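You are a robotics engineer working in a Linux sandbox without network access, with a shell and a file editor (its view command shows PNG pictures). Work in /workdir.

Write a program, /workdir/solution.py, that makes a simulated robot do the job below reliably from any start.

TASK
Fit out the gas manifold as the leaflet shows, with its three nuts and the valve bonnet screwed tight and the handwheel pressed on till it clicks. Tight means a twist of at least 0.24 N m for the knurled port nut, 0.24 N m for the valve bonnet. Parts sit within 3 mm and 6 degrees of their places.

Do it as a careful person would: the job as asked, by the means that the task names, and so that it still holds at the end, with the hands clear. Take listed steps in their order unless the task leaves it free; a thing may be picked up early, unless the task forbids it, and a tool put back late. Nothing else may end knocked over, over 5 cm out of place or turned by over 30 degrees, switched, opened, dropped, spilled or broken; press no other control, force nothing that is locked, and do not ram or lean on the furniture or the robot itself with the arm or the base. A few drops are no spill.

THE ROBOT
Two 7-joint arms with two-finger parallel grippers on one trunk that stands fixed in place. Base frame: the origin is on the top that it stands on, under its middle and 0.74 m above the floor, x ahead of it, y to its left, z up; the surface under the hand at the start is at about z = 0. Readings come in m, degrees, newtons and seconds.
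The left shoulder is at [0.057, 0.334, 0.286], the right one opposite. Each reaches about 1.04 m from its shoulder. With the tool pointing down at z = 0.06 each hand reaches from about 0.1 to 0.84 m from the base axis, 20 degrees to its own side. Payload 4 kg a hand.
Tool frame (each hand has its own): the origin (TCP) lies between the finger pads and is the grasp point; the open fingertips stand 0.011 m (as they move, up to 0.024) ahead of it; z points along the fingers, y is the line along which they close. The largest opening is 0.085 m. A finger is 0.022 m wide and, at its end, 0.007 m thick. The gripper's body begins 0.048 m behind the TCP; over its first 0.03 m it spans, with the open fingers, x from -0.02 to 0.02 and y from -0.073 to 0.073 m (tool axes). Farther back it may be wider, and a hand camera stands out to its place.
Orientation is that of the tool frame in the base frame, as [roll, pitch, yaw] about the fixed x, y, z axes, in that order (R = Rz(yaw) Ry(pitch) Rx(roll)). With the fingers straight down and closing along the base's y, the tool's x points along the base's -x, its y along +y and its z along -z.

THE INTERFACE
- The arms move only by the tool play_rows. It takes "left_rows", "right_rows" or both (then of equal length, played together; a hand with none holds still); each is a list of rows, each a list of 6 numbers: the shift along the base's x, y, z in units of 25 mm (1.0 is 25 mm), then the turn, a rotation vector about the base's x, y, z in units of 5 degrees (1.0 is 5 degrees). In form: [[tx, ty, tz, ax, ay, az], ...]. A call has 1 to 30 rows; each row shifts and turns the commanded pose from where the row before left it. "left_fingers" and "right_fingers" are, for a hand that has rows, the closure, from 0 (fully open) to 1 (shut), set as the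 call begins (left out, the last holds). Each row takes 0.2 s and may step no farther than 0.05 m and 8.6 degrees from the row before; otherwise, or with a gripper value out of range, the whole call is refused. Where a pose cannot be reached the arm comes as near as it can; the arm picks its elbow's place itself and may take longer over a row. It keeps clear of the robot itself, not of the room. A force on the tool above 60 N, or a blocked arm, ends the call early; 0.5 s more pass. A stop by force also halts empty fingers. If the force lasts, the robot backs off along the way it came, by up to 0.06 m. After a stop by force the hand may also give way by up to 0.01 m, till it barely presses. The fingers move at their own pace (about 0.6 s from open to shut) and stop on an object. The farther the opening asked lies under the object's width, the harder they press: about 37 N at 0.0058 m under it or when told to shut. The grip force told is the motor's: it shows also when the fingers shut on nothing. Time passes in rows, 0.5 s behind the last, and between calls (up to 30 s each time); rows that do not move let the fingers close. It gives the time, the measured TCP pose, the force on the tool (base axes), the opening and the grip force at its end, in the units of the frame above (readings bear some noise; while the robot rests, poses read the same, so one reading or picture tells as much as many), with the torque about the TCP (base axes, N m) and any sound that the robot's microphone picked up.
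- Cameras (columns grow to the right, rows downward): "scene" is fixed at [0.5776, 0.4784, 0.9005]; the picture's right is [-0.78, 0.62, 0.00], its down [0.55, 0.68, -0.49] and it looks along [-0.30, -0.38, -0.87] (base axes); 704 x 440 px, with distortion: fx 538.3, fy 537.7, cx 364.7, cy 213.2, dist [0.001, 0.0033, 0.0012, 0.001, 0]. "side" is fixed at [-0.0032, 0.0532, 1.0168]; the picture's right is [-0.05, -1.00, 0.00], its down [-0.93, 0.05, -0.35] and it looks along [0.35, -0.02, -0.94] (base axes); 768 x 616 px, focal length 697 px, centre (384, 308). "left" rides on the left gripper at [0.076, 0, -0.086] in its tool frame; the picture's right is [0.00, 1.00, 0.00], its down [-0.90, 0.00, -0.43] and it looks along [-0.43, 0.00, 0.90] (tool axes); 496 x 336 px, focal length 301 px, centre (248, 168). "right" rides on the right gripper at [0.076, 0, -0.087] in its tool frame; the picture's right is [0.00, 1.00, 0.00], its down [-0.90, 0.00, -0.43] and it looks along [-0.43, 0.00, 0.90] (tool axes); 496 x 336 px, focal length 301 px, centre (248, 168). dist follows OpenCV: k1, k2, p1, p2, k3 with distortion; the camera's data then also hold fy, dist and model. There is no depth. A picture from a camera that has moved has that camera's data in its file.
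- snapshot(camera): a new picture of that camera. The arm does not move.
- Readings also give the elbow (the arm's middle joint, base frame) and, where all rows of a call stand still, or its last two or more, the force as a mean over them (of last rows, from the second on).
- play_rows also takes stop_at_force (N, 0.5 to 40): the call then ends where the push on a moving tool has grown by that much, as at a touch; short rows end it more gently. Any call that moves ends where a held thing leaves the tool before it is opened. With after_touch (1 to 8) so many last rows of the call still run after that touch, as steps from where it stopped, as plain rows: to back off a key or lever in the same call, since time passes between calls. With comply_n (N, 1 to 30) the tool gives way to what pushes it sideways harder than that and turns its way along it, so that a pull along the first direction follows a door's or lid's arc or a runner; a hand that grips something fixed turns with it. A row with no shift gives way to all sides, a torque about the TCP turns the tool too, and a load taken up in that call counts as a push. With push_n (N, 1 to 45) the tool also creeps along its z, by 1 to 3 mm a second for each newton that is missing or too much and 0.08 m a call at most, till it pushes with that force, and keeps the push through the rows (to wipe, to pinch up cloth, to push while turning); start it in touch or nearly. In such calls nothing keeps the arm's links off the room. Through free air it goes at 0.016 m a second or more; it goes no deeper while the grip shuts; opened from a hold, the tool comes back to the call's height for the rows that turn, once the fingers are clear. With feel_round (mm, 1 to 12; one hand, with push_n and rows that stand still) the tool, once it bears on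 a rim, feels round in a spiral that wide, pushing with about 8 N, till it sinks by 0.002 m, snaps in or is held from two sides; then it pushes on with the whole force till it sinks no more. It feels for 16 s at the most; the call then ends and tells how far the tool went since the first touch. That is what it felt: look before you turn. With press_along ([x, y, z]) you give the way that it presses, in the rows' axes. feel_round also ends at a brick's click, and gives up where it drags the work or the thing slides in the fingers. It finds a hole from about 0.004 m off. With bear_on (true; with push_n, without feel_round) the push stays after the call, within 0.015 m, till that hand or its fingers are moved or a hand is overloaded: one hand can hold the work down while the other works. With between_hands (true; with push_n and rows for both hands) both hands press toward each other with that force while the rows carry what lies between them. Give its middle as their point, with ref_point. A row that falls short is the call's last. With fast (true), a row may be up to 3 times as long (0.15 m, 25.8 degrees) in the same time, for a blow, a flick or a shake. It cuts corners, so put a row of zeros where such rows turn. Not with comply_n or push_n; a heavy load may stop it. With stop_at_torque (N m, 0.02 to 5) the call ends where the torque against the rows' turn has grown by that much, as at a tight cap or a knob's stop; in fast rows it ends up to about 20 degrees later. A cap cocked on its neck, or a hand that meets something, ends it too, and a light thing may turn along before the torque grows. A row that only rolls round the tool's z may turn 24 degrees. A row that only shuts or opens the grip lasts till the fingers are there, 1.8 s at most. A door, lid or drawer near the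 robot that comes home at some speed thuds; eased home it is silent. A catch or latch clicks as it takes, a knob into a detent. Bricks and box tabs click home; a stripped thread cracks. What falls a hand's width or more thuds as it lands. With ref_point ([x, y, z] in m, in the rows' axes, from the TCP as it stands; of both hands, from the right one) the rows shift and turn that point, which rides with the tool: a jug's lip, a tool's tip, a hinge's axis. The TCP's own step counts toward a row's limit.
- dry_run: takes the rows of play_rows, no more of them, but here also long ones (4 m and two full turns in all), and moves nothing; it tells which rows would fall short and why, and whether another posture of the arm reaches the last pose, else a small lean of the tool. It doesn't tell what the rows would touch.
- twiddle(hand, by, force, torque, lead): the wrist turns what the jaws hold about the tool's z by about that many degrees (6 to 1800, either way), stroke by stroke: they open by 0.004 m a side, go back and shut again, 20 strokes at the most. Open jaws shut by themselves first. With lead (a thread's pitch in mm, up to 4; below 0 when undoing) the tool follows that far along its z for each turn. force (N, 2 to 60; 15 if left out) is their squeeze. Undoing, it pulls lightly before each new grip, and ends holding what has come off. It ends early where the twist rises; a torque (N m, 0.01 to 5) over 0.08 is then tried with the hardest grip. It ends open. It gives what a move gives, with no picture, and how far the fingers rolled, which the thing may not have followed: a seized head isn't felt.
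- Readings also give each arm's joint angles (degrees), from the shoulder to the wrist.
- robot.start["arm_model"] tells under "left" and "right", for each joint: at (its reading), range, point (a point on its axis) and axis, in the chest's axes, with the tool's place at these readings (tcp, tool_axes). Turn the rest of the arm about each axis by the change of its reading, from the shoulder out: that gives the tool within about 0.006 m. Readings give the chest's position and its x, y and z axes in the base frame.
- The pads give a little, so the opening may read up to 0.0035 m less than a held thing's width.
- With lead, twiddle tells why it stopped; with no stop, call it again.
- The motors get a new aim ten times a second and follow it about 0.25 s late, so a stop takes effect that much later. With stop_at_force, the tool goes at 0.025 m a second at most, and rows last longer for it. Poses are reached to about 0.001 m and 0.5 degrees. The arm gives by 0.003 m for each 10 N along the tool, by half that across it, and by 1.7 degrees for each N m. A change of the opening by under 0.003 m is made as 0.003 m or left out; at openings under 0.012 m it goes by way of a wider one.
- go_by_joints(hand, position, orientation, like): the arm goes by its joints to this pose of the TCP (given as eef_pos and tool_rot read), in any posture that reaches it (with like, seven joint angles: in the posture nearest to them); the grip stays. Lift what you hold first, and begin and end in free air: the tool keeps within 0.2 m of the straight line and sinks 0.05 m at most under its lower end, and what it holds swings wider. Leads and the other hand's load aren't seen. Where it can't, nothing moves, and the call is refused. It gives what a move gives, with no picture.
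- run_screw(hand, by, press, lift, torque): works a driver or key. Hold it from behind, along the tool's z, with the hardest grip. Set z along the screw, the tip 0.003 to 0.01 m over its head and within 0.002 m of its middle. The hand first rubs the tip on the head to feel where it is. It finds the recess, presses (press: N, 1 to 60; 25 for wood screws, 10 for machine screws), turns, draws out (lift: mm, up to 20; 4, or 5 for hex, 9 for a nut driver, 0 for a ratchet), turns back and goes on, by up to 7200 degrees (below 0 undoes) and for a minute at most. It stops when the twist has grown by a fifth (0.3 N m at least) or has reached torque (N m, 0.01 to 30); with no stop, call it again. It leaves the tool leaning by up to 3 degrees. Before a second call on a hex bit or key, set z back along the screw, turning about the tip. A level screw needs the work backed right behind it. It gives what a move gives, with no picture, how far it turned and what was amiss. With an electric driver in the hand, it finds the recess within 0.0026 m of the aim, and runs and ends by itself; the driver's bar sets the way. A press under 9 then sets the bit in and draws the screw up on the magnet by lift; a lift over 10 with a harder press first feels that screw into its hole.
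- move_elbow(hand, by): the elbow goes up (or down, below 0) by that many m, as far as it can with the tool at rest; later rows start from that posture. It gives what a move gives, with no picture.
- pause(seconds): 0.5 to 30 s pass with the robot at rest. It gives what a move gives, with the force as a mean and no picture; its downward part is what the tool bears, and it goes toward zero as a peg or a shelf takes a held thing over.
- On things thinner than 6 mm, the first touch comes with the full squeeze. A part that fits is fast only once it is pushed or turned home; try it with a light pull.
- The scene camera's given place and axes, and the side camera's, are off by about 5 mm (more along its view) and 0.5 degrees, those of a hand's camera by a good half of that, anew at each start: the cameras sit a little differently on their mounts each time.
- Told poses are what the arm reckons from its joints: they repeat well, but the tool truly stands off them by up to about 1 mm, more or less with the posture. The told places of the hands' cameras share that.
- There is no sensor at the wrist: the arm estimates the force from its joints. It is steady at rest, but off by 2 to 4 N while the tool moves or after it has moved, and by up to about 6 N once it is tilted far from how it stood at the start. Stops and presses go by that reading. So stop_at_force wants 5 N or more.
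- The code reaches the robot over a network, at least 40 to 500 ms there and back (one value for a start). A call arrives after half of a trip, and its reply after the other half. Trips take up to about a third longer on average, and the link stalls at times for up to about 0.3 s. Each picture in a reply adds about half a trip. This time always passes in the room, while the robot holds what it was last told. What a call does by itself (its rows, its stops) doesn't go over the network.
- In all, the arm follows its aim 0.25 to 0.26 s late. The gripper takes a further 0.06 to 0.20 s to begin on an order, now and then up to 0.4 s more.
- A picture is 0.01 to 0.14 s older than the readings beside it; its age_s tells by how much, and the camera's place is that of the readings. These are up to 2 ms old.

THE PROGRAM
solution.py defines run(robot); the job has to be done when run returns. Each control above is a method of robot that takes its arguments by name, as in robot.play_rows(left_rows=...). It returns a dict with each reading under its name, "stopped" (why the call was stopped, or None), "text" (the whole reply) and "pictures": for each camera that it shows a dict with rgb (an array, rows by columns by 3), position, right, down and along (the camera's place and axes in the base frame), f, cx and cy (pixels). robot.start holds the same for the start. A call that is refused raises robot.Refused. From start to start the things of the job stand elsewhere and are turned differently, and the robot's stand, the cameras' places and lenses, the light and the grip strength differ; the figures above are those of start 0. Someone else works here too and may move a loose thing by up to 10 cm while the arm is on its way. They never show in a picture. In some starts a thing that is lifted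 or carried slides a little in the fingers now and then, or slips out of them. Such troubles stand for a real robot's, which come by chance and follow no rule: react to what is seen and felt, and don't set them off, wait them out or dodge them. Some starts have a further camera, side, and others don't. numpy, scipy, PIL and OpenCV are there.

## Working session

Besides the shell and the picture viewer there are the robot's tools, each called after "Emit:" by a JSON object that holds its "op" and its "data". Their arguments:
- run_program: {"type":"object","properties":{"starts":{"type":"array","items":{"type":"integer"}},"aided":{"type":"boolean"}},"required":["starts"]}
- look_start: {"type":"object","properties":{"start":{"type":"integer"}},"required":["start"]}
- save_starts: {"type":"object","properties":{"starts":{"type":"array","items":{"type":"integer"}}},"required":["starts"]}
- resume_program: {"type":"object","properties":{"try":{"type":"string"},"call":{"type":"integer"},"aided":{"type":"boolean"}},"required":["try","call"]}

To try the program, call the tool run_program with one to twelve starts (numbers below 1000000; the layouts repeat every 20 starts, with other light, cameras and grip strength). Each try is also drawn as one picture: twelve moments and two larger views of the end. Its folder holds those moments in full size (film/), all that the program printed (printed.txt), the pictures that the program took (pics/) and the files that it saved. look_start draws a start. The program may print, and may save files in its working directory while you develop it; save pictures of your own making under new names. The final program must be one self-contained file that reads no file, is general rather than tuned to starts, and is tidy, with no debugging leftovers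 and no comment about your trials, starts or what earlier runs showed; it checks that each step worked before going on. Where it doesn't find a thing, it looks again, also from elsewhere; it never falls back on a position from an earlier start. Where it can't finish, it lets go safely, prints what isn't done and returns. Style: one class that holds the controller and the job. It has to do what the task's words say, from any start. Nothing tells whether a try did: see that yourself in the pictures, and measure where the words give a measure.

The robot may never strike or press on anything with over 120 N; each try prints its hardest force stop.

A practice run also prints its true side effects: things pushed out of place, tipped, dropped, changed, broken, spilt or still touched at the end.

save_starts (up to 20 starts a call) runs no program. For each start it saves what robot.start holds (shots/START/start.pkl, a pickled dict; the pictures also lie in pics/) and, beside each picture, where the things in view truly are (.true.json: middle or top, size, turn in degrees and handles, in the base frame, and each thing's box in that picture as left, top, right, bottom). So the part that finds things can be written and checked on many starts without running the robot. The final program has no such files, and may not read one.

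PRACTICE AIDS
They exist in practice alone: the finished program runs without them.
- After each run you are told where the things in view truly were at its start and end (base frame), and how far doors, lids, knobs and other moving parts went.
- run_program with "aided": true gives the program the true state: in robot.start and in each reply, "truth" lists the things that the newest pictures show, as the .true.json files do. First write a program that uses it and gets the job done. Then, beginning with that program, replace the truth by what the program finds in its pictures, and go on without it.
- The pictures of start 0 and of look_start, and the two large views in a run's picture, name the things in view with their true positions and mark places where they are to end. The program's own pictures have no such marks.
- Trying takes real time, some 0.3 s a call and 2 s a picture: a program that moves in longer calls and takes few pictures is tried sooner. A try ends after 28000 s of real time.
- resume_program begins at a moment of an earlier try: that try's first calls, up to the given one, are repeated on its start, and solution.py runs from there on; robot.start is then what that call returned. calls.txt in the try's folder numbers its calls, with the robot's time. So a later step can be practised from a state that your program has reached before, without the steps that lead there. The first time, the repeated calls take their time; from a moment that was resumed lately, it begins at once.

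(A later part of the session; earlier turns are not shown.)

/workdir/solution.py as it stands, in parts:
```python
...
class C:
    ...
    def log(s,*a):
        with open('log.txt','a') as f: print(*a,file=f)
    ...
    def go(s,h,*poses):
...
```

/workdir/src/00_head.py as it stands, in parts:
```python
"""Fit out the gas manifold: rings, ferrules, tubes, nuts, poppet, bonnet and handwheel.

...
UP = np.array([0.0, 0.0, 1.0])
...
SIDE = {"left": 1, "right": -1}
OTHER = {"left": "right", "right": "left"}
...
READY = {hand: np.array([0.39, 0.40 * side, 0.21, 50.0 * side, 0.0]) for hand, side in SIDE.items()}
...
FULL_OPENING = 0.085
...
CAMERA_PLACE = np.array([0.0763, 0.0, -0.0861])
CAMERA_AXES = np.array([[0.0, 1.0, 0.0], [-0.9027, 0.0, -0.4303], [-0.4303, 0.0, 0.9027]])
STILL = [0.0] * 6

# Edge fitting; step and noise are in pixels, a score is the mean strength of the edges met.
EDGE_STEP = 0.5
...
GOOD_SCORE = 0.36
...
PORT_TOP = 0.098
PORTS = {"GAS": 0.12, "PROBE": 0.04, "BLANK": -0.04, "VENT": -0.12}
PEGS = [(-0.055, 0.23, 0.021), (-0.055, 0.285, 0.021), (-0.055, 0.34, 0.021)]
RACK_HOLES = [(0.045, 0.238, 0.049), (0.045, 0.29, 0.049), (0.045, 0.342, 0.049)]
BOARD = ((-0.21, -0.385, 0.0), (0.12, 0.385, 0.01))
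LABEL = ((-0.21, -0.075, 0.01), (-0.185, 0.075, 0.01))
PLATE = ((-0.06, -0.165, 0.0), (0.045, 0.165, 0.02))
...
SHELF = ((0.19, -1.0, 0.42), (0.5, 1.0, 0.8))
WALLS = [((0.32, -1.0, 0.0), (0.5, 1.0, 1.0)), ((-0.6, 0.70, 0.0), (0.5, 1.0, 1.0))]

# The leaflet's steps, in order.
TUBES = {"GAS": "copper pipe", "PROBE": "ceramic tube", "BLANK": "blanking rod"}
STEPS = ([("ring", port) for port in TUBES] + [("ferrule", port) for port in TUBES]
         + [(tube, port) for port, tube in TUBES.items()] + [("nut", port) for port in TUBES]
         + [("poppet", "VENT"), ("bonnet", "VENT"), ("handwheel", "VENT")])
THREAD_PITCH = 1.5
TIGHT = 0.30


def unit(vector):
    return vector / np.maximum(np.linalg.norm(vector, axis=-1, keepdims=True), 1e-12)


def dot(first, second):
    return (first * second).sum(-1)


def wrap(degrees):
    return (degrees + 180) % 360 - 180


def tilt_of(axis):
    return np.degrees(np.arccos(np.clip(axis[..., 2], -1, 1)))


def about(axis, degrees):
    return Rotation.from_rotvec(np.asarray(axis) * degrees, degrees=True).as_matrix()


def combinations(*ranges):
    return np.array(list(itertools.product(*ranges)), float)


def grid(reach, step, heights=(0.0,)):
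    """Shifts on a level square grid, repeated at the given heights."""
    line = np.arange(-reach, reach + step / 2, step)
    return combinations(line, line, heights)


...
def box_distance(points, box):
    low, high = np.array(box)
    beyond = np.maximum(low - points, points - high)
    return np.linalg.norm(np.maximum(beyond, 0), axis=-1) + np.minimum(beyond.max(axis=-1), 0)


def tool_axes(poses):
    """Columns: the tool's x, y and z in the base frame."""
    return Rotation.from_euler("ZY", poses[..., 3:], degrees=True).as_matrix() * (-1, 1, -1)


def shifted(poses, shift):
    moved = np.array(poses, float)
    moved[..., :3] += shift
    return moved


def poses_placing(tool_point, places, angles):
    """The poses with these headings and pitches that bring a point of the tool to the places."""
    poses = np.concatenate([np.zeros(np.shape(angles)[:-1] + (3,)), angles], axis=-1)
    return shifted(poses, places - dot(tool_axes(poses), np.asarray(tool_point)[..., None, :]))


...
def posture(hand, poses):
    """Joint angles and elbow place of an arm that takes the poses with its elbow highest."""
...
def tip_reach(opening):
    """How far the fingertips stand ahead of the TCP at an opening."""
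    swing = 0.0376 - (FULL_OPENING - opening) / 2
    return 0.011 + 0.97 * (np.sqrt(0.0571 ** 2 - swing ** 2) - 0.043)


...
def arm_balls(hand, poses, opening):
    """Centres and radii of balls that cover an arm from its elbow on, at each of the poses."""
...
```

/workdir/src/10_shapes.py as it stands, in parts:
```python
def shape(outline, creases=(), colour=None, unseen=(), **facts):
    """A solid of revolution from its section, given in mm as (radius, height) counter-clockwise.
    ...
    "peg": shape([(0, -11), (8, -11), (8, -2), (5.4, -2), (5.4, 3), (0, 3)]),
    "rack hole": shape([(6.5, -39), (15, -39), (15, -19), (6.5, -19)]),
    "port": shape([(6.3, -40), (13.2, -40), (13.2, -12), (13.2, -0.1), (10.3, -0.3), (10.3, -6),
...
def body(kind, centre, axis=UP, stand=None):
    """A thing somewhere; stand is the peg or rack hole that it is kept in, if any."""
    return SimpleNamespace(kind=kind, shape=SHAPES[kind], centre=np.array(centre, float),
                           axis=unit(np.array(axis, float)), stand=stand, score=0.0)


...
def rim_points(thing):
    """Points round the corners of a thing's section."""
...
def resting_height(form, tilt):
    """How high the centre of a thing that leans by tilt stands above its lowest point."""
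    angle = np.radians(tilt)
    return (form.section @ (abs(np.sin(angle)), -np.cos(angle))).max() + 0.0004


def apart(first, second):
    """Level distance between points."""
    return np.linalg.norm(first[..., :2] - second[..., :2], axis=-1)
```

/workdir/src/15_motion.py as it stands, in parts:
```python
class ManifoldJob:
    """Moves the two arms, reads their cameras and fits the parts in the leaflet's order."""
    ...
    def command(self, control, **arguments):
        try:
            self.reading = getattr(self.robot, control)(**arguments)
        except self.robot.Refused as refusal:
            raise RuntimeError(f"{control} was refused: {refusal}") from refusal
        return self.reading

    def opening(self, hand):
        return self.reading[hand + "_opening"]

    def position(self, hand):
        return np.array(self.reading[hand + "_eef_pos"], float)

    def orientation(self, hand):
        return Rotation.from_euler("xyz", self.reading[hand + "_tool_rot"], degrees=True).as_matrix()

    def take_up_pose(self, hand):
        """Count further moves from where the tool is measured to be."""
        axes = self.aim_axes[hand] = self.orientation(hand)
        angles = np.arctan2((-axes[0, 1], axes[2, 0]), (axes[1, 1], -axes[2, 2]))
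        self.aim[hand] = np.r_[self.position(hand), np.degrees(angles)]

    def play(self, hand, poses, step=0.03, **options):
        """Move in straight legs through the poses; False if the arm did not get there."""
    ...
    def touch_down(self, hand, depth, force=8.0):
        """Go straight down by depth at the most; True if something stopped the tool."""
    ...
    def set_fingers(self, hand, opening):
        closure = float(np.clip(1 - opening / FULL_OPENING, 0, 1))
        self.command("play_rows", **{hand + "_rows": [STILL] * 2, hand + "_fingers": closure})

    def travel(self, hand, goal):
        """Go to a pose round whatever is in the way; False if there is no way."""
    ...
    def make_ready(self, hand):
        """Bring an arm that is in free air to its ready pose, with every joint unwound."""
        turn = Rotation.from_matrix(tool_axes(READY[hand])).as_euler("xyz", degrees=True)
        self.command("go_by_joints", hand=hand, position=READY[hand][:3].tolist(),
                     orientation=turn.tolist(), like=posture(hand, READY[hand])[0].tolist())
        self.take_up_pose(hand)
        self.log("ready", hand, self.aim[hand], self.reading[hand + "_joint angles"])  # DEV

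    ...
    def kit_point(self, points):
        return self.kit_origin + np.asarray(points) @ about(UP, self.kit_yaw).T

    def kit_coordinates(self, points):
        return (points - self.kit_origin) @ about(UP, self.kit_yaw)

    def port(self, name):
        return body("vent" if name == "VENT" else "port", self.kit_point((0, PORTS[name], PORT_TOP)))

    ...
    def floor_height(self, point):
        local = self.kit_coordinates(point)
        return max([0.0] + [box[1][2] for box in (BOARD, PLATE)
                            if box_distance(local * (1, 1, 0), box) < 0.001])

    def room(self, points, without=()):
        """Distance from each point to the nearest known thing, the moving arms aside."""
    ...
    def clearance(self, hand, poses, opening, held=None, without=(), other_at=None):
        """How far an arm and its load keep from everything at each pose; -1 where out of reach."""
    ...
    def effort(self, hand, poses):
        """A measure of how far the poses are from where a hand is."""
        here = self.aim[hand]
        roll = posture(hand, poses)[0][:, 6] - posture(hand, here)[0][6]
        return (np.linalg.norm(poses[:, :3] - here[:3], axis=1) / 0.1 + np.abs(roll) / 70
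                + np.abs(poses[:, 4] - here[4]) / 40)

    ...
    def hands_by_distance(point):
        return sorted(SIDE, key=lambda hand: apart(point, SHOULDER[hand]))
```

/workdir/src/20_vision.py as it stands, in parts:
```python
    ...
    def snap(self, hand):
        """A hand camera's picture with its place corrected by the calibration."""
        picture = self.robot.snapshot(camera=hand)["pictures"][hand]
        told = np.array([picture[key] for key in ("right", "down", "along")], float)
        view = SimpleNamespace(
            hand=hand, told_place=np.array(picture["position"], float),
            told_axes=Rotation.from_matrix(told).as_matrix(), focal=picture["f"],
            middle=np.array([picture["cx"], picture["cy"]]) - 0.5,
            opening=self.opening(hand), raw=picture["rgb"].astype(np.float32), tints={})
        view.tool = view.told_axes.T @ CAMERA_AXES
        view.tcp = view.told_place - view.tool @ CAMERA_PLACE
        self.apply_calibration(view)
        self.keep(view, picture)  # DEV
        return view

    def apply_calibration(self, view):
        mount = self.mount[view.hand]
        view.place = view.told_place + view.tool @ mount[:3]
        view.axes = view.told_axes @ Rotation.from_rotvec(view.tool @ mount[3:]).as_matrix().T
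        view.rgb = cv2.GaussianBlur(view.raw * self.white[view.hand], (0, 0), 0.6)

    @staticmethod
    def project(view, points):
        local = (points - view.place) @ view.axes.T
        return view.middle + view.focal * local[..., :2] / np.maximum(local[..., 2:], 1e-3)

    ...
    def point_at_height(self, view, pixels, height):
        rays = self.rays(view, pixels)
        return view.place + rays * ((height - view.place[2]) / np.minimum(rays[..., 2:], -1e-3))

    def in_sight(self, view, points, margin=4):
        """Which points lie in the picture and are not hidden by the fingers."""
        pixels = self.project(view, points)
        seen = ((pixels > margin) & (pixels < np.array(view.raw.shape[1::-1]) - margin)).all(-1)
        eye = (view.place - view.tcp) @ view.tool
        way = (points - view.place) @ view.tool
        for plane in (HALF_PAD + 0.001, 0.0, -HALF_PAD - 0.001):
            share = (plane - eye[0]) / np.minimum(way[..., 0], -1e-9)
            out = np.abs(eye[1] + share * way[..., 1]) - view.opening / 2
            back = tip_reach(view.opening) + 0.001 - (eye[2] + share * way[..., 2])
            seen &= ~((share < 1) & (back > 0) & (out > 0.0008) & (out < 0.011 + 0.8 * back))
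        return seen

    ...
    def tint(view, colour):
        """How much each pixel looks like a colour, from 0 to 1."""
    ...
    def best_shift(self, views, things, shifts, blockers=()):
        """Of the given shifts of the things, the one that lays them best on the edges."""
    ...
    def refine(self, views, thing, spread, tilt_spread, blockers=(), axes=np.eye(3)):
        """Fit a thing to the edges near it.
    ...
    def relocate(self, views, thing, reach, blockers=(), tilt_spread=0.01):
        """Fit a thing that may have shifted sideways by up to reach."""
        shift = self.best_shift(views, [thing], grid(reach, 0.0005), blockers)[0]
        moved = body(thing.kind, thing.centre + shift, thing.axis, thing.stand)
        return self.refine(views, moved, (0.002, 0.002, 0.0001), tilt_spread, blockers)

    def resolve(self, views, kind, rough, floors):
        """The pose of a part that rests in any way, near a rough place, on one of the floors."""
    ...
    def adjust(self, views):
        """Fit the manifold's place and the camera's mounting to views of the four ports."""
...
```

```bash
cd /workdir && cat > src/30_find.py <<'E'
    # ------------------------------------------------------------------ finding the manifold

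    def look(self, hand, target, distance, slant=0.0, earlier=(), angles=None):
        """A picture of target from about slant off the vertical and unlike the earlier ones."""
        if angles is None:
            angles = combinations(range(0, 360, 15), (-15, 0, 15, 30, 45))
        choices = np.array([(*angle, right, down) for angle in angles
                            for right in (-0.45, 0.0, 0.45) for down in (-0.36, -0.14, 0.1)])
        rays = unit(np.c_[choices[:, 2:], np.ones(len(choices))] @ CAMERA_AXES)
        poses = poses_placing(CAMERA_PLACE + distance * rays, target, choices[:, :2])
        ways = -dot(tool_axes(poses), rays[:, None])
        cost = self.effort(hand, poses) + np.abs(tilt_of(ways) - slant) / 8 + np.abs(choices[:, 2])
        for view in earlier:
            alike = np.degrees(np.arccos(np.clip(ways @ unit(view.place - target), -1, 1)))
            cost += np.maximum(32 - alike, 0) / 5
        lines = target + ways[:, None] * np.linspace(0.04, distance, 16)[:, None]
        there = [thing for name in PORTS for thing in self.stack(name)] + self.loose
        there = [thing for thing in there if apart(thing.centre, target) < 0.03]
        cost += 4 * (self.room(lines, there).min(axis=1) < 0.008)
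        order = [index for index in cost.argsort() if tilt_of(ways[index]) < 55]
        for batch in np.array_split(order, max(len(order) // 100, 1)):
            gaps = self.clearance(hand, poses[batch], self.opening(hand), other_at=READY[OTHER[hand]])
            for index in batch[gaps > 0.015][:4]:
                if self.travel(hand, poses[index]):
                    return self.snap(hand)
        raise RuntimeError(f"the {hand} camera cannot get a view of {target.round(3)}")

    @staticmethod
    def patches(mask):
        """The smallest rectangles round the patches of a mask: (middle, longer side) in pixels."""
        closed = cv2.morphologyEx(mask.astype(np.uint8), cv2.MORPH_CLOSE, np.ones((3, 3)))
        outlines = cv2.findContours(closed, cv2.RETR_EXTERNAL, cv2.CHAIN_APPROX_SIMPLE)[0]
        boxes = [cv2.minAreaRect(outline) for outline in outlines if cv2.contourArea(outline) > 25]
        return [(np.array(middle), max(sides) + 1) for middle, sides, _ in boxes]

    def colours_at(self, view, image, points):
        pixels = self.project(view, points).astype(np.float32)
        return cv2.remap(image, pixels[None], None, cv2.INTER_LINEAR)[0]

    def spot_manifold(self, view):
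        """Place the kit's frame by the brass vent, the blue plate and the row of ports."""
        def set_frame(vent, yaw):
            self.kit_origin = vent * (1, 1, 0) - about(UP, yaw) @ (0, PORTS["VENT"], 0)
            self.kit_yaw = yaw

        plate = combinations((-0.055, -0.035, 0.03, 0.04), np.linspace(-0.155, 0.155, 32), (0.02,))
        guesses = []
        for pixel, _ in self.patches(self.tint(view, "brass") > 0.6):
            vent = self.point_at_height(view, pixel, PORT_TOP - 0.008)
            blue = []
            for yaw in range(-180, 180):
                set_frame(vent, yaw)
                blue.append(self.colours_at(view, self.tint(view, "blue"),
                                            self.kit_point(plate)).mean())
            guesses.append((max(blue), vent, np.argmax(blue) - 180))
        best = (GOOD_SCORE, None, 0.0)
        for _, vent, yaw in sorted(guesses, key=lambda guess: -guess[0])[:3]:
            for turn in np.arange(-7, 7.1, 0.7):
                set_frame(vent, yaw + turn)
                ports = [self.port(name) for name in PORTS]
                shift, score = self.best_shift([view], ports, grid(0.016, 0.0008))
                if score > best[0]:
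                    best = (score, self.kit_origin + shift, self.kit_yaw)
        self.log("manifold", best, [(g[0].round(2), g[2]) for g in guesses])  # DEV
        _, self.kit_origin, self.kit_yaw = best
        return self.kit_origin is not None

    def find_manifold(self):
        for x, y in itertools.product((0.36, 0.30, 0.42), (-0.03, 0.15, -0.2)):
            hand = "left" if y > -0.1 else "right"
            self.use(hand)
            if (self.travel(hand, np.array([x, y, 0.25, 0.0, 0.0]))
                    and self.spot_manifold(self.snap(hand))):
                return
        raise RuntimeError("the manifold was not found")

    def calibrate(self, hand):
        """Learn how a camera sits on its mount and what colour it gives the grey board."""
        self.use(hand)
        views = []
        for heading, pitch, slant in ((0, -15, 35), (0, 15, 0), (90, 0, 20), (180, 0, 20),
                                      (180, 25, 0)):
            angles = combinations(self.kit_yaw + SIDE[hand] * heading + np.array((0, -15, 15)),
                                  (pitch,))
            try:
                views.append(self.look(hand, self.kit_point((0, 0, PORT_TOP)), 0.2, slant, (), angles))
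            except RuntimeError:
                self.log("calibration view skipped", hand, heading, pitch)  # DEV
                continue
        board = self.kit_point(combinations((-0.1, -0.08, 0.08), np.linspace(-0.2, 0.2, 21), (0.01,)))
        greys = [self.colours_at(view, view.raw, board)[self.in_sight(view, board)] for view in views]
        if len(views) < 3:
            raise RuntimeError(f"the {hand} camera could not be calibrated")
        grey = np.median(np.concatenate(greys), axis=0)
        self.white[hand] = grey.mean() / grey
        for view in views:
            self.apply_calibration(view)
        score = self.adjust(views)
        self.log("calibrated", hand, self.mount[hand][:3] * 1000, np.degrees(self.mount[hand][3:]), self.kit_origin, self.kit_yaw, score, grey)  # DEV
        if score < GOOD_SCORE:
            raise RuntimeError(f"the {hand} camera does not show the ports clearly")

    # ------------------------------------------------------------------ finding the parts

    def open_floor(self, view):
        """Masks of where a picture shows the work area, and of where that is bare and plain."""
        rows, columns = view.raw.shape[:2]
        pixels = np.stack(np.meshgrid(np.arange(1.5, columns, 4), np.arange(1.5, rows, 4)), axis=-1)
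        ends = self.point_at_height(view, pixels, 0.027)
        lines = ends[:, :, None] + np.linspace(0, 0.55, 20)[:, None] * (view.place - ends)[:, :, None]
        lying = [thing for thing in self.loose if thing.stand is None]
        shown = ((self.room(lines, lying).min(axis=-1) > 0.005) & self.in_sight(view, ends, 0, 0.006)
                 & (box_distance(self.kit_coordinates(ends), WORK_AREA) < 0)
                 & (apart(ends, view.place) < 1.3 * view.place[2]))
        on_plate, on_board = (self.kit_coordinates(self.point_at_height(view, pixels, height))
                              for height in (0.02, 0.01))
        plain = (shown & (box_distance(on_plate, PLATE) > 0.003)
                 & (box_distance(on_board, PLATE) > 0.003) & (box_distance(on_board, LABEL) > 0.004))
        return [cv2.resize(mask.astype(np.uint8), (columns, rows), interpolation=cv2.INTER_NEAREST) > 0
                for mask in (shown, plain)]

    def steel_spots(self, view, plain):
        """Pixels round which there is much sharp contrast without colour, likeliest first."""
        light = np.log(view.rgb.mean(axis=2) + 40)
        contrast = np.hypot(cv2.Sobel(light, -1, 1, 0), cv2.Sobel(light, -1, 0, 1)) / 4
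        pixel_size = (view.place[2] - 0.02) / view.focal
        coloured = np.max([self.tint(view, colour) for colour in ("brass", "red", "blue", "copper")],
                          axis=0) > 0.6
        masked = cv2.dilate((coloured | ~plain).astype(np.uint8),
                            np.ones((2 * int(0.005 / pixel_size) + 1,) * 2))
        for box_side in range(4):
            ring = np.array(BOARD)[(0, 0, 1, 1, 0), 0], np.array(BOARD)[(0, 1, 1, 0, 0), 1]
            ends = np.c_[ring[0], ring[1], np.full(5, 0.005)][box_side:box_side + 2]
            edge = self.kit_point(np.linspace(*ends, 400))
            for height in (-0.005, 0.0, 0.005):
                for pixel in self.project(view, edge + height * UP)[self.in_sight(view, edge, -20)]:
                    cv2.circle(masked, pixel.round().astype(int), int(0.002 / pixel_size) + 2, 1, -1)
        sigma = 0.011 / pixel_size
        density = sigma * cv2.GaussianBlur(np.where(masked, 0, np.maximum(contrast - 0.07, 0)),
                                           (0, 0), sigma)
        peaks = (density == cv2.dilate(density, np.ones((int(4 * sigma),) * 2))) & (density > 0.1)
        spots = np.argwhere(peaks)
        self.log("  steel", [(self.point_at_height(view, s[::-1], 0.03)[:2].round(3).tolist(), round(float(density[tuple(s)]), 2)) for s in spots])  # DEV
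        return [(spot[::-1], density[tuple(spot)]) for spot in spots]

    def sightings(self, view, kinds):
        """Rough bodies for what in a picture might be loose parts of these kinds."""
        shown, plain = self.open_floor(view)
        found = []
        for kind in kinds:
            form = SHAPES[kind]
            length = form.top - form.foot
            if form.colour is None:
                spots = [(pixel, None, strength) for pixel, strength in self.steel_spots(view, plain)]
            else:
                mask = (self.tint(view, form.colour) > 0.6) & (plain if kind == "poppet" else shown)
                spots = [(pixel, size, 1.0) for pixel, size in self.patches(mask)]
            for pixel, size, strength in spots:
                place = self.point_at_height(view, pixel, 0.01 + min(length / 2, 0.02))
                if size is not None:
                    size *= (place - view.place) @ view.axes[2] / view.focal
                    if not (0.85 * max(2 * form.radius, 0.55 * length) < size
                            < 1.2 * np.hypot(2 * form.radius, length) + 0.003):
                        continue
                found.append(body(kind, place))
                found[-1].score = strength
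        return found, shown

    def take_stock(self, view, kinds):
        """Bring the list of loose parts up to date with a picture; gives the mask of what it shows."""
        found, shown = self.sightings(view, kinds)
        core = cv2.erode(shown.astype(np.float32), np.ones((25, 25)), borderValue=0)
        for thing in list(self.loose):
            again = [new for new in found
                     if new.kind == thing.kind and apart(new.centre, thing.centre) < 0.025]
            found = [new for new in found if not any(new is old for old in again)]
            if (thing.kind in kinds and thing.stand is None and not again
                    and self.colours_at(view, core, thing.centre[None])[0] > 0.5):
                self.forget(thing)
        self.loose += found
        return shown

    def forget(self, thing):
        self.loose = [other for other in self.loose if other is not thing]

    def survey(self, kinds, start, until=None):
        """Look over the work area, outward from start, till all is seen or until() holds."""
        low, high = WORK_AREA
        cells = self.kit_point(combinations(np.arange(low[0] + 0.02, high[0], 0.025),
                                            np.arange(low[1] + 0.02, high[1], 0.025), (0.028,)))
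        cells = cells[self.room(cells, self.loose) > 0.0075]
        while len(cells):
            first = cells[apart(cells, start).argmin()]
            target = cells[apart(cells, first) < 0.16].mean(axis=0)
            hand = self.hands_by_distance(target)[0]
            self.use(hand)
            seen = apart(cells, first) < 0.03
            try:
                view = self.look(hand, target, 0.32)
            except RuntimeError:
                self.log("survey view skipped", target)  # DEV
                cells = cells[~seen]
                continue
            shown = self.take_stock(view, kinds).astype(np.float32)
            shown[:20], shown[-20:], shown[:, :20], shown[:, -20:] = 0, 0, 0, 0
            cells = cells[~seen & (self.colours_at(view, shown, cells) < 0.5)]
            self.log("survey", hand, target, len(cells), [(t.kind, t.centre[:2].round(3).tolist()) for t in self.loose if t.stand is None])  # DEV
            if until is not None and until():
                return

    def read_stores(self):
        """See which pegs carry a ring and which tube stands in which hole of the rack."""
        places = self.kit_point(PEGS + RACK_HOLES)
        hand = self.hands_by_distance(places.mean(axis=0))[0]
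        self.use(hand)
        self.loose = [thing for thing in self.loose if thing.stand is None]
        stored = [body("ring", place, stand=body("peg", place)) for place in places[:3]]
        stored += [body("blanking rod", place, stand=body("rack hole", place)) for place in places[3:]]
        self.loose += stored
        views = []
        for target in (places[1], places[4]):
            views.append(self.look(hand, target, 0.22, 20, views))
        for thing in stored:
            if thing.kind == "ring":
                kinds, points = ["ring"], thing.centre + 0.8 * (rim_points(thing)[:8] - thing.centre)
            else:
                kinds, points = TUBES.values(), thing.centre + np.linspace(-0.01, 0.03, 9)[:, None] * UP
            likeness = {kind: np.concatenate([
                self.colours_at(view, self.tint(view, SHAPES[kind].colour), points)[
                    self.in_sight(view, points)] for view in views] + [[0.0]]).mean() for kind in kinds}
            self.log("stored", thing.centre, likeness)  # DEV
            self.forget(thing)
            kind = max(likeness, key=likeness.get)
            if likeness[kind] > 0.3:
                self.loose.append(body(kind, thing.centre, stand=thing.stand))

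    def inspect(self, thing):
        """Measure a loose part from close by; None if it is not there."""
        hand = self.hands_by_distance(thing.centre)[0]
        self.use(hand)
        self.set_fingers(hand, FULL_OPENING)
        if thing.stand is not None:
            views = [self.look(hand, thing.centre + thing.shape.top * UP / 2, 0.19, 15)]
            found = self.relocate(views, thing, 0.003, [thing.stand])
        else:
            views = [self.look(hand, thing.centre, 0.19)]
            self.take_stock(views[0], [thing.kind])
            near = [new for new in self.sightings(views[0], [thing.kind])[0]
                    if apart(new.centre, thing.centre) < 0.025]
            if not near:
                self.log("inspect: nothing at", thing.kind, thing.centre)  # DEV
                self.forget(thing)
                return None
            thing.centre = near[0].centre
            for _ in range(2):
                views.append(self.look(hand, thing.centre, 0.19, 28, views))
            floors = sorted({self.floor_height(point) for point in thing.centre + grid(0.03, 0.03)})
            found = self.resolve(views, thing.kind, thing.centre, floors)
        self.log("inspected", found.kind, found.centre, tilt_of(found.axis), found.axis, found.score, self.check(found))  # DEV
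        self.forget(thing)
        if found.score < GOOD_SCORE:
            return None
        self.loose.append(found)
        return found

    def locate(self, kind, near):
        """Find and measure a loose part of a kind, the nearest to a point first."""
        def known():
            return sorted((thing for thing in self.loose if thing.kind == kind),
                          key=lambda thing: (thing.score < 0.25 and thing.stand is None,
                                             apart(thing.centre, near)))

        def inspect_known():
            while known() and not found:
                self.last_seen[kind] = known()[0].centre
                found.extend(thing for thing in [self.inspect(known()[0])] if thing is not None)
            return bool(found)

        found = []
        for _ in range(2):
            if not inspect_known():
                self.survey([kind], self.last_seen.get(kind, near), inspect_known)
            if found:
                return found[0]
            self.read_stores()
        raise RuntimeError(f"no loose {kind} was found")

E
python - <<'E'
s=open('/workdir/src/00_head.py').read()
s=s.replace("WALLS = [","WORK_AREA = ((-0.31, -0.5, -1.0), (0.24, 0.52, 1.0))\nWALLS = [")
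open('/workdir/src/00_head.py','w').write(s)
s=open('/workdir/src/20_vision.py').read()
s=s.replace("def in_sight(self, view, points, margin=4):","def in_sight(self, view, points, margin=4, berth=0.0):")
s=s.replace("back = tip_reach(view.opening) + 0.001 - (","back = tip_reach(view.opening) + 0.001 + berth - (")
s=s.replace("(out > 0.0008) & (out < 0.011 + 0.8 * back))","(out > 0.0008 - berth)\n                      & (out < 0.011 + berth + 0.8 * back))")
s=s.replace("view.rgb = cv2.GaussianBlur(view.raw * self.white[view.hand], (0, 0), 0.6)","view.rgb = cv2.GaussianBlur(view.raw * self.white[view.hand], (0, 0), 0.6)\n        view.tints = {}")
s=s.replace(", tints={})",")")
open('/workdir/src/20_vision.py','w').write(s)
E
cat > src/40_handle.py <<'E'
    # ------------------------------------------------------------------ picking up

    def check_hold(self, hand):
        """Raise if the part that a hand should hold has left its fingers."""
        held = self.held[hand]
        if held is not None and abs(self.opening(hand) - held.width) > 0.003:
            self.held[hand] = None
            self.last_seen[held.kind] = self.position(hand)
            self.log("LOST", held.kind, self.position(hand), self.opening(hand))  # DEV
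            raise RuntimeError(f"the {held.kind} is not in the fingers")

    @staticmethod
    def in_tool(thing, place, axes):
        return body(thing.kind, (thing.centre - place) @ axes, thing.axis @ axes)

    @staticmethod
    def in_base(held, place, axes):
        return body(held.kind, place + axes @ held.centre, axes @ held.axis)

    def grasp_options(self, hand, thing, headings, pitches, depths, width):
        """Clear grasp poses, the best first; a depth is how far the tips pass the pinched point."""
        choices = combinations(headings, pitches, depths)
        reach = np.outer(tip_reach(width) - choices[:, 2], (0, 0, 1))
        poses = poses_placing(reach, thing.pinched, choices[:, :2])
        ignored, away = [thing], READY[OTHER[hand]]
        backed = shifted(poses, -BACK_OFF * tool_axes(poses)[..., 2])
        gaps = np.min([self.clearance(hand, poses, width, None, ignored, away),
                       self.clearance(hand, poses, width + 0.014, None, ignored, away),
                       self.clearance(hand, backed, width + 0.014, None, ignored, away) - 0.003],
                      axis=0)
        return poses, choices[:, 2], gaps

    def upright_grasp(self, thing):
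        """A hand and pose that take a standing part straight from above, or None."""
        form = thing.shape
        lowest = self.floor_height(thing.centre) + 0.0002 - thing.centre[2]
        thing.pinched = thing.centre + max(form.pinch, lowest) * UP
        for hand in self.hands_by_distance(thing.centre):
            poses, _, gaps = self.grasp_options(hand, thing, range(0, 360, 10), [0], [0],
                                                2 * form.radius)
            wide = self.clearance(hand, shifted(poses, 0.008 * UP), 2 * form.radius + 0.02, None,
                                  [thing], READY[OTHER[hand]])
            cost = self.effort(hand, poses) - 500 * np.minimum(wide, 0.008)
            if (gaps > 0).any():
                return hand, poses[np.where(gaps > 0, cost, np.inf).argmin()]
        return None

    def pick(self, hand, thing, pose, width):
        """Grasp a part at a pose, after a last look at it, and lift it clear."""
        self.use(hand)
        self.set_fingers(hand, width + 0.014)
        back = -BACK_OFF * tool_axes(pose)[:, 2]
        if not self.travel(hand, shifted(pose, back)):
            raise RuntimeError(f"there is no way to the {thing.kind}")
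        view = self.snap(hand)
        again = self.relocate([view], thing, 0.003, [thing.stand] if thing.stand else [])
        self.log("  last look", again.centre - thing.centre, again.score, view.tcp - self.aim[hand][:3])  # DEV
        self.last_seen[thing.kind] = thing.centre
        if again.score < 0.6 * thing.score:
            raise RuntimeError(f"the {thing.kind} is no longer where it was seen")
        pose = shifted(self.aim[hand], (again.centre - thing.centre) - back)
        self.go(hand, shifted(pose, back * 0.8))
        if not self.play(hand, [pose], step=0.004, stop_at_force=8.0):
            if np.linalg.norm(self.aim[hand][:3] - pose[:3]) > 0.003:
                self.go(hand, shifted(pose, back))
                raise RuntimeError(f"the fingers met something on the way to the {thing.kind}")
        self.set_fingers(hand, width - 0.006)
        self.log("  gripped", self.opening(hand), self.position(hand) - pose[:3])  # DEV
        if abs(self.opening(hand) - width) > 0.003:
            self.set_fingers(hand, max(self.opening(hand), width) + 0.014)
            self.go(hand, shifted(pose, back))
            raise RuntimeError(f"the fingers missed the {thing.kind}")
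        held = self.held[hand] = self.in_tool(again, self.position(hand), tool_axes(pose))
        held.centre[1], held.width = 0.0, self.opening(hand)
        self.forget(thing)
        self.go(hand, shifted(pose, 0.035 * UP), step=0.012)
        self.check_hold(hand)
        self.log("  lifted", held.centre, self.check_held(hand))  # DEV

    def measure_held(self, hand, view):
        """See how the part sits in the fingers now; gives its body in the base frame."""
        self.check_hold(hand)
        held = self.held[hand]
        expected = self.in_base(held, view.tcp, view.tool)
        fits = [self.refine([view], expected, (0.002, 0.0005, 0.0005), (0.3, 2.0, 0.3), (), view.tool)]
        shifts = grid(0.012, 0.0006)[:, (0, 2, 1)] @ view.tool.T
        for swing in (0, -12, 12, -24, 24, -40, 40):
            guess = body(held.kind, expected.centre, about(view.tool[:, 1], swing) @ expected.axis)
            guess.centre += self.best_shift([view], [guess], shifts)[0]
            fits.append(self.refine([view], guess, (0.003, 0.0005, 0.003), (0.3, 8.0, 0.3), (),
                                    view.tool))
        found = max(fits, key=lambda fit: fit.score + 0.07 * (fit is fits[0]))
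        if found.score < 0.25:
            found = expected
        seen = self.in_tool(found, view.tcp, view.tool)
        self.log("  held", seen.centre, seen.axis, "was", held.centre, [round(float(f.score), 2) for f in fits], self.check_held(hand))  # DEV
        held.centre, held.axis = seen.centre, seen.axis
        return found

    # ------------------------------------------------------------------ setting down

    def free_spots(self, hand, near, without):
        """Bare places on the board where a hand can pick from straight above, nearest first."""
        spots = self.kit_point(combinations(np.arange(-0.16, 0.081, 0.04),
                                            np.arange(-0.32, 0.321, 0.04), (BOARD[1][2],)))
        above = poses_placing((0, 0, 0.03), spots, np.tile((90.0 * SIDE[hand], 0.0), (len(spots), 1)))
        round_about = spots[:, None] + grid(0.04, 0.02, (0.008,))
        spots = spots[(self.room(round_about, without).min(axis=1) > 0.0075)
                      & (self.clearance(hand, above, 0.06, None, without, READY[OTHER[hand]]) > 0.005)]
        return spots[apart(spots, near).argsort()]

    def resting_pose(self, hand, held, pitch, spots, without=()):
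        """A clear pose with this pitch that rests the held part on one of the spots, or None."""
        tilt = tilt_of(tool_axes(np.r_[0, 0, 0, 0, pitch]) @ held.axis)
        choices = combinations(range(len(spots)), range(0, 360, 20), (0.0005, 0.003))
        places = spots[choices[:, 0].astype(int)] + np.outer(
            resting_height(held.shape, tilt) + choices[:, 2], UP)
        poses = poses_placing(held.centre, places, np.c_[choices[:, 1], np.full(len(choices), pitch)])
        backed = shifted(poses, -BACK_OFF * tool_axes(poses)[..., 2])
        away = READY[OTHER[hand]]
        gaps = self.clearance(hand, poses, held.width, None, without, away)
        clear = np.flatnonzero(gaps > 0.0005)
        if len(clear):
            gaps = np.min([self.clearance(hand, way[clear], held.width + 0.014, None, without, away)
                           for way in (backed, shifted(poses, 0.03 * UP))], axis=0)
            clear = clear[gaps > 0.012]
        if not len(clear):
            return None
        return poses[clear[(self.effort(hand, poses[clear]) + 1500 * choices[clear, 2]).argmin()]]

    def set_down(self, hand, pitch):
        """Put the held part on a free spot of the board, with the tool at about this pitch."""
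        held = self.held[hand]
        spots = self.free_spots(hand, self.aim[hand][:3], ())
        for some in (spots[:8], spots[8:]):
            pose = self.resting_pose(hand, held, pitch, some) if len(some) else None
            if pose is not None and self.travel(hand, shifted(pose, 0.025 * UP)):
                break
        else:
            raise RuntimeError(f"there is no place to put the {held.kind} down")
        seen = self.measure_held(hand, self.snap(hand))
        lowest = min(seen.centre[2] - resting_height(held.shape, tilt_of(seen.axis)), self.lowest(hand))
        self.touch_down(hand, lowest - self.floor_height(seen.centre) - 0.0003)
        self.loose.append(self.let_go(hand))

    def lowest(self, hand):
        centres, radii = arm_balls(hand, self.aim[hand][None], self.opening(hand))
        return (centres[0, :, 2] - radii).min()

    def let_go(self, hand):
        """Open the fingers and draw them away; gives the body of the part as it was left."""
        self.check_hold(hand)
        pose, held = self.aim[hand], self.held[hand]
        left = self.in_base(held, pose[:3], tool_axes(pose))
        left.score = 1.0
        self.held[hand] = None
        self.last_seen[held.kind] = left.centre
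        self.set_fingers(hand, held.width + 0.012)
        self.go(hand, shifted(pose, -BACK_OFF * tool_axes(pose)[:, 2]), step=0.012)
        return left

    def turning_plans(self, hand, thing):
        """Ways to grasp a part that is to be turned or moved: (cost, pose, width, pitch after)."""
        form, tilt = thing.shape, tilt_of(thing.axis)
        facing = np.degrees(np.arctan2(thing.axis[1], thing.axis[0]))
        grips = [(range(0, 360, 15) if tilt < 1 else (facing, facing + 180), 2 * form.radius, True)]
        if abs(tilt - 90) < 8 and form.top - form.foot < 0.03:
            grips.append(((facing + 90, facing - 90), form.top - form.foot, False))
        thick = form.section[form.section[:, 0] > 0.9 * form.radius, 1]
        thing.pinched = thing.centre + (thick.min() + thick.max()) / 2 * thing.axis
        plans = []
        for headings, width, turns in grips:
            poses, depths, gaps = self.grasp_options(
                hand, thing, headings, range(-50, 61, 5), (0.007, 0.004, 0.002, 0.0, -0.002), width)
            best = {}
            for pose, depth, gap in zip(poses, depths, gaps):
                lean = np.degrees(np.arctan2(thing.axis @ about(UP, pose[3])[:, 0], thing.axis[2]))
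                cost = abs(pose[4]) / 40 + max(0.004 - depth, 0) * 200 - 100 * min(gap, 0.004)
                key = (round(lean), pose[4])
                if gap > 0.0008 and cost < best.get(key, (np.inf,))[0]:
                    best[key] = (cost, pose, lean)
            for (cost, pose, lean), pitch in itertools.product(best.values(), range(-50, 61, 5)):
                after = abs(wrap(lean + pitch - pose[4])) if turns else 90
                if thing.kind in EITHER_WAY_UP and after > 120:
                    after, cost = 180 - after, cost + 3
                if after < min(0.6 * np.degrees(np.arctan2(form.radius, -form.foot)), 30):
                    cost += after / 12
                elif abs(after - 90) < 6:
                    cost += 10
                else:
                    continue
                plans.append((cost + abs(pitch) / 40, pose, width, pitch))
        return plans

    def set_upright(self, thing):
        """Take a part that leans, lies or is out of reach to a free spot, standing if possible."""
        if abs(tilt_of(thing.axis) - 90) < 12 and thing.kind in EITHER_WAY_UP:
            fallen_off = self.kit_coordinates(thing.centre)[:2]
            fallen_off = fallen_off - np.clip(fallen_off, BOARD[0][:2], BOARD[1][:2])
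            if fallen_off @ (thing.axis @ about(UP, self.kit_yaw))[:2] < 0:
                thing.axis = -thing.axis
        hands = self.hands_by_distance(thing.centre)
        plans = [(cost + 1.5 * rank, hand, *plan) for rank, hand in enumerate(hands)
                 for cost, *plan in self.turning_plans(hand, thing)]
        spots = {hand: self.free_spots(hand, thing.centre, [thing])[::3] for hand in hands}
        for _, hand, pose, width, pitch in sorted(plans, key=lambda plan: plan[0])[:300]:
            held = self.in_tool(thing, pose[:3], tool_axes(pose))
            held.width = width
            if self.resting_pose(hand, held, pitch, spots[hand], [thing]) is not None:
                self.log("set upright", hand, pose, width, pitch, _)  # DEV
                self.pick(hand, thing, pose, width)
                self.set_down(hand, pitch)
                return
        raise RuntimeError(f"no grasp was found for the {thing.kind}")

    def fetch(self, kind, port):
        """Get a part of a kind into a hand, upright; gives that hand."""
        near = self.port(port).centre
        for _ in range(5):
            thing = self.locate(kind, near)
            grasp = self.upright_grasp(thing) if tilt_of(thing.axis) < 1 else None
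            if grasp is not None:
                self.pick(grasp[0], thing, grasp[1], 2 * thing.shape.radius)
                return grasp[0]
            self.set_upright(thing)
            near = self.last_seen[kind]
        raise RuntimeError(f"the {kind} could not be stood upright")

E
cat > src/50_job.py <<'E'
    # ------------------------------------------------------------------ fitting

    def upright_pitch(self, hand):
        """The tool's pitch at which the held part stands upright."""
        axis = self.held[hand].axis
        pitch = np.degrees(np.arctan2(axis[0], -axis[2]))
        return pitch if abs(pitch) > 2.5 else 0.0

    def bring_to(self, hand, port):
        """Carry the held part to just above what it goes on, in line with it; gives its body."""
        stack = self.stack(port)
        guide = max(stack, key=lambda thing: thing.centre[2] + thing.shape.top)
        others = [thing for thing in stack if thing is not guide]
        entry = guide.centre + guide.shape.top * UP
        held = self.held[hand]
        foot = held.centre + held.shape.foot * held.axis
        angles = combinations(range(0, 360, 15), [self.upright_pitch(hand)])
        seated = poses_placing(held.centre, np.r_[entry[:2], held.shape.seat], angles)
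        aside = poses_placing(foot - (0.012 + 1.2 * held.shape.radius, 0, 0), entry + 0.014 * UP, angles)
        gaps = np.minimum(self.clearance(hand, seated, held.width + 0.012, None, stack),
                          self.clearance(hand, aside, held.width, held))
        cost = self.effort(hand, aside) - 400 * np.minimum(gaps, 0.012)
        if not any(gaps[index] > 0 and self.travel(hand, aside[index]) for index in cost.argsort()[:6]):
            raise RuntimeError(f"there is no way to the {port} port")
        view = self.snap(hand)
        seen = self.measure_held(hand, view)
        found = self.relocate([view], guide, 0.002, others + [seen])
        self.log("  guide", guide.kind, found.centre - guide.centre, found.score)  # DEV
        if found.score > 0.25:
            entry = entry + found.centre - guide.centre
        for _ in range(3):
            foot = held.centre + held.shape.foot * held.axis
            angles = np.r_[self.aim[hand][3], self.upright_pitch(hand)]
            pose = poses_placing(foot, entry + 0.005 * UP, angles)
            pose[:3] += self.aim[hand][:3] + tool_axes(self.aim[hand]) @ foot - view.tcp - view.tool @ foot
            self.go(hand, np.r_[pose[:2], max(pose[2], self.aim[hand][2]), pose[3:]], pose, step=0.01)
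            view = self.snap(hand)
            seen = self.measure_held(hand, view)
            miss = apart(seen.centre + held.shape.foot * seen.axis, entry)
            self.log("  miss", seen.centre + held.shape.foot * seen.axis - entry, self.check_line(hand, port))  # DEV
            if miss < 0.0005:
                break
        return seen

    def insert(self, hand, port):
        """Lower the held part into its place and let go of it."""
        held = self.held[hand]
        form = held.shape
        rest = form.seat + RUN_IN.get(held.kind, 0.0)
        for _ in range(3):
            seen = self.bring_to(hand, port)
            above, lowest = self.aim[hand], self.lowest(hand)
            goal = above[2] - (seen.centre[2] - rest)
            if held.kind == "ring":
                self.touch_down(hand, lowest - PORT_TOP - 0.0007)
                break
            self.touch_down(hand, above[2] - goal + 0.002)
            self.log("  down", self.position(hand)[2] - goal, self.reading[hand + "_wrist_force"], self.check_line(hand, port))  # DEV
            self.check_hold(hand)
            if held.kind == "handwheel":
                if self.press_on(hand):
                    break
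            else:
                if self.position(hand)[2] - goal > 0.003:
                    self.feel_round(hand, 10.0)
                    self.touch_down(hand, max(self.aim[hand][2] - goal, 0) + 0.002)
                    self.log("  felt", self.position(hand)[2] - goal, self.check_line(hand, port))  # DEV
                if self.position(hand)[2] - goal < (0.0015 if held.kind == "ferrule" else 0.003):
                    break
            self.go(hand, np.r_[self.aim[hand][:2], above[2] + 0.008, above[3:]], step=0.008)
        else:
            raise RuntimeError(f"the {held.kind} does not go into place at the {port} port")
        self.let_go(hand)

    def feel_round(self, hand, push):
        reply = self.command("play_rows", **{hand + "_rows": [STILL] * 3}, push_n=push,
                             feel_round=4.0, press_along=[0.0, 0.0, -1.0])
        self.log("  feel", reply["stopped"], reply["text"][:400])  # DEV
        self.take_up_pose(hand)
        self.check_hold(hand)
        return reply

    def press_on(self, hand):
        """Push the handwheel down the stem; True once it has clicked."""
        def clicked():
            return any(sound in self.reading["text"] for sound in ("snap", "click"))

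        if not clicked():
            self.touch_down(hand, 0.014, 28.0)
        if not clicked():
            self.feel_round(hand, 30.0)
        return clicked()

    def screw_tight(self, hand, thing):
        """Run a nut or the bonnet down its thread and tighten it with a measured twist."""
        width = 2 * thing.shape.radius
        self.set_fingers(hand, width + 0.012)
        wrench = np.r_[thing.centre[:2], thing.centre[2] + GRIP_ABOVE[thing.kind], self.aim[hand][3], 0]
        if not self.travel(hand, shifted(wrench, BACK_OFF * UP)):
            raise RuntimeError(f"there is no way to the {thing.kind}")
        self.go(hand, shifted(self.aim[hand], -BACK_OFF * UP), step=0.004, stop_at_force=8.0)
        for _ in range(4):
            reply = self.command("twiddle", hand=hand, by=720.0, force=20.0, torque=0.3,
                                 lead=THREAD_PITCH)
            self.log("  twiddle", reply["stopped"], reply.get("fingers rolled"), self.position(hand), reply[hand + "_joint angles"][6], self.check_line(hand, None, thing))  # DEV
            if reply["stopped"]:
                break
        self.take_up_pose(hand)
        twist = 0.0
        for _ in range(4):
            twist = self.tighten(hand, thing, width)
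            if twist >= TIGHT:
                break
        self.go(hand, shifted(self.aim[hand], (BACK_OFF + 0.01) * UP), step=0.012)
        if twist < TIGHT:
            raise RuntimeError(f"the {thing.kind} does not get tight")

    def tighten(self, hand, thing, width):
        """One slow stroke with the hardest grip; gives the twist that the thread bore at its end."""
        pose = self.aim[hand]
        roll = posture(hand, pose)[0][6]
        heading = pose[3] + SIDE[hand] * (roll - np.clip(roll, -120, 120))
        start = np.r_[thing.centre[:2], thing.shape.seat + GRIP_ABOVE[thing.kind], heading, 0]
        self.set_fingers(hand, width + 0.012)
        self.go(hand, start)
        self.set_fingers(hand, width - 0.008)
        twists = []
        for turn in range(4, 33, 4):
            self.play(hand, [start - (0, 0, 0, turn, 0)])
            twists.append(self.reading[hand + "_torque"][2])
        held = self.command("pause", seconds=0.5)[hand + "_torque"][2]
        self.set_fingers(hand, width + 0.012)
        free = self.command("pause", seconds=0.5)[hand + "_torque"][2]
        self.log("  tighten", twists, held, free, self.check_line(hand, None, thing))  # DEV
        return held - free

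    def verify(self, hand, kind, port, height):
        """Look at a port; gives the part if it sits there, upright and at this height."""
        stack = self.stack(port)
        expected = body(kind, np.r_[stack[0].centre[:2], height])
        target = expected.centre + expected.shape.top * UP / 2
        self.set_fingers(hand, FULL_OPENING)
        views = []
        for slant in (12, 20) if kind == "ring" else (20, 35):
            views.append(self.look(hand, target, 0.17, slant, views))
        shift = self.best_shift(views, [expected], grid(0.002, 0.0005, np.arange(-4, 8) * 0.001), stack)[0]
        found = self.refine(views, body(kind, expected.centre + shift), 0.002, 4.0, stack)
        miss = found.centre - expected.centre
        self.log("verify", kind, port, miss, tilt_of(found.axis), found.score, self.check(found))  # DEV
        if found.score > 0.28 and np.linalg.norm(miss) < 0.0028 and tilt_of(found.axis) < 6:
            return body(kind, np.r_[found.centre[:2], height])
        return None

    def fit(self, kind, port):
        """Carry out one step of the leaflet."""
        hand = self.fetch(kind, port)
        self.insert(hand, port)
        rest = SHAPES[kind].seat + RUN_IN.get(kind, 0.0)
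        placed = body(kind, np.r_[self.port(port).centre[:2], rest])
        if kind in RUN_IN:
            self.screw_tight(hand, placed)
        self.loose.append(placed)
        found = self.verify(hand, kind, port, SHAPES[kind].seat)
        self.forget(placed)
        if found is None:
            raise RuntimeError(f"the {kind} does not sit right at the {port} port")
        self.fitted[port].append(found)

    def recover(self):
        """After a failed step: put down what is held and bring both hands into free air."""
        for hand in SIDE:
            try:
                if self.held[hand] is not None:
                    self.check_hold(hand)
                    self.set_down(hand, self.upright_pitch(hand))
                if self.clearance(hand, self.aim[hand][None], self.opening(hand))[0] < 0.01:
                    self.play(hand, [shifted(self.aim[hand], 0.04 * UP)], step=0.004, stop_at_force=15.0)
            except RuntimeError:
                continue

    def attempt(self, step, *arguments, tries=5):
        for left in reversed(range(tries)):
            try:
                return step(*arguments)
            except RuntimeError as trouble:
                self.log("TROUBLE", trouble)  # DEV
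                self.recover()
                if not left:
                    raise

    def prepare(self):
        for hand in SIDE:
            self.make_ready(hand)
        self.find_manifold()
        for hand in SIDE:
            self.calibrate(hand)

    def take_inventory(self):
        self.read_stores()
        self.survey(("ferrule", "nut", "poppet", "bonnet", "handwheel"), self.kit_point((-0.2, 0.45, 0)))

    def run(self):
        to_do = list(STEPS)
        try:
            self.attempt(self.prepare, tries=2)
            self.attempt(self.take_inventory, tries=2)
            while to_do:
                self.log("STEP", to_do[0])  # DEV
                self.attempt(self.fit, *to_do[0])
                to_do.pop(0)
        except RuntimeError as trouble:
            print(f"Stopped: {trouble}.")
            print("Not done:", ", ".join(f"{kind} at {port}" for kind, port in to_do))
        else:
            print("The manifold is fitted out.")
        for hand in SIDE:
            self.attempt(self.park, hand)


def run(robot):
    ManifoldJob(robot).run()
E
python - <<'E'
s=open('/workdir/src/00_head.py').read()
s=s.replace("STILL = [0.0] * 6\n","STILL = [0.0] * 6\nBACK_OFF = 0.045\n")
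s=s.replace("THREAD_PITCH = 1.5\n",'THREAD_PITCH = 1.5\nRUN_IN = {"nut": 0.0045, "bonnet": 0.0045}\nGRIP_ABOVE = {"nut": 0.008, "bonnet": 0.001}\n')
open('/workdir/src/00_head.py','w').write(s)
E
cat > dev.py <<'E'


# ---- development wrapper: logs only, the truth is never given to the job
import pickle, time, traceback, re as _re
np.set_printoptions(precision=4, suppress=True, linewidth=250)
_NAMES = {'ring': 'ring', 'ferrule': 'ferrule', 'copper pipe': 'copper', 'ceramic tube': 'ceramic', 'blanking rod': 'rod', 'nut': 'nut', 'poppet': 'poppet', 'bonnet': 'bonnet', 'handwheel': 'handwheel', 'port': 'manifold', 'vent': 'manifold'}
class _Spy:
    def __init__(s, robot):
        s.r = robot; s.start = robot.start; s.Refused = robot.Refused; s.truth = robot.start.get('truth') or []; s.n = 0; s.t = 0; s.tn = 0
    def __getattr__(s, name):
        def call(**k):
            s.n += 1
            r = getattr(s.r, name)(**k)
            s.t = r.get('time', s.t)
            if r.get('truth'): s.truth = r['truth']; s.tn = s.n
            heard = [l for l in r['text'].split('\n') if 'heard' in l]
            if r['stopped'] or heard:
                with open('log.txt', 'a') as f: print(f'   [{s.n} {name}]', str(r['stopped'])[:170], heard, file=f)
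            return r
        return call
def _log(self, *a):
    t = ' '.join(str(x) for x in a)
    t = _re.sub(r'np\.(float|int)\d+\(([^)]*)\)', r'\2', t)
    t = _re.sub(r'(\d\.\d{4})\d+', r'\1', t)
    with open('log.txt', 'a') as f: print(f'{self.robot.n} p{len(_VIEWS)} {self.robot.t:.0f}s', _re.sub(' +', ' ', t), file=f)
_VIEWS = []
def _keep(self, view, picture):
    ok, png = cv2.imencode('.jpg', picture['rgb'], [cv2.IMWRITE_JPEG_QUALITY, 97, cv2.IMWRITE_JPEG_SAMPLING_FACTOR, cv2.IMWRITE_JPEG_SAMPLING_FACTOR_444])
    _VIEWS.append(1)
    with open('views.pkl', 'ab') as f:
        pickle.dump(dict(n=self.robot.n, hand=view.hand, pic={k: v for k, v in picture.items() if k != 'rgb'}, jpg=png, opening=view.opening, truth=self.robot.truth,
            state=dict(mount=self.mount, white=self.white, kit_origin=self.kit_origin, kit_yaw=self.kit_yaw, aim=self.aim,
                 loose=[(t.kind, t.centre, t.axis, t.stand and (t.stand.kind, t.stand.centre), t.score) for t in self.loose], fitted={p: [(t.kind, t.centre) for t in v] for p, v in self.fitted.items()},
                 held={h: v and (v.kind, v.centre, v.axis, v.width) for h, v in self.held.items()})), f)
def _near(self, kind, p):
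    c = [t for t in self.robot.truth if _NAMES[kind] in t['name']]
    return min(c, key=lambda t: np.linalg.norm(np.array(t['centre']) - p)) if c else None
def _check(self, thing):
    t = _near(self, thing.kind, thing.centre)
    return '' if t is None else f"| TRUE {t['centre']} tilt {t.get('tilt')} err {((thing.centre - t['centre']) * 1000).round(1)}"
def _check_held(self, hand):
    t = _near(self, self.held[hand].kind, self.position(hand))
    return '' if t is None else f"| TRUE held {(t['centre'] - self.position(hand)) @ self.orientation(hand)} tilt {t.get('tilt')} age {self.robot.n - self.robot.tn}"
def _check_line(self, hand, port, thing=None):
    t = _near(self, (thing or self.held[hand]).kind, self.position(hand))
    return '' if t is None else f"| TRUE {t['centre']} tilt {t.get('tilt')} yaw {t['yaw']} age {self.robot.n - self.robot.tn}"
ManifoldJob.log, ManifoldJob.keep, ManifoldJob.check, ManifoldJob.check_held, ManifoldJob.check_line = _log, _keep, _check, _check_held, _check_line
def run(robot):
    job = ManifoldJob(_Spy(robot))
    try: job.run()
    except Exception:
        job.log(traceback.format_exc()); raise
    job.log('END cpu', time.process_time())
E
cat > build.py <<'E'
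import sys,glob
src=''.join(open(f).read() for f in sorted(glob.glob('/workdir/src/*.py')))
if len(sys.argv)>1 and sys.argv[1]=='final':
    src=''.join(l for l in src.splitlines(True) if not l.rstrip().endswith('# DEV'))
else:
    src+=open('/workdir/dev.py').read()
    if len(sys.argv)>1: src+=open(sys.argv[1]).read()
compile(src,'solution.py','exec')
open('/workdir/solution.py','w').write(src); print(len(src.splitlines()),'lines')
E
python build.py && python -m pyflakes solution.py 2>&1 | head
```

```text
1572 lines
python3.13: No module named pyflakes
```

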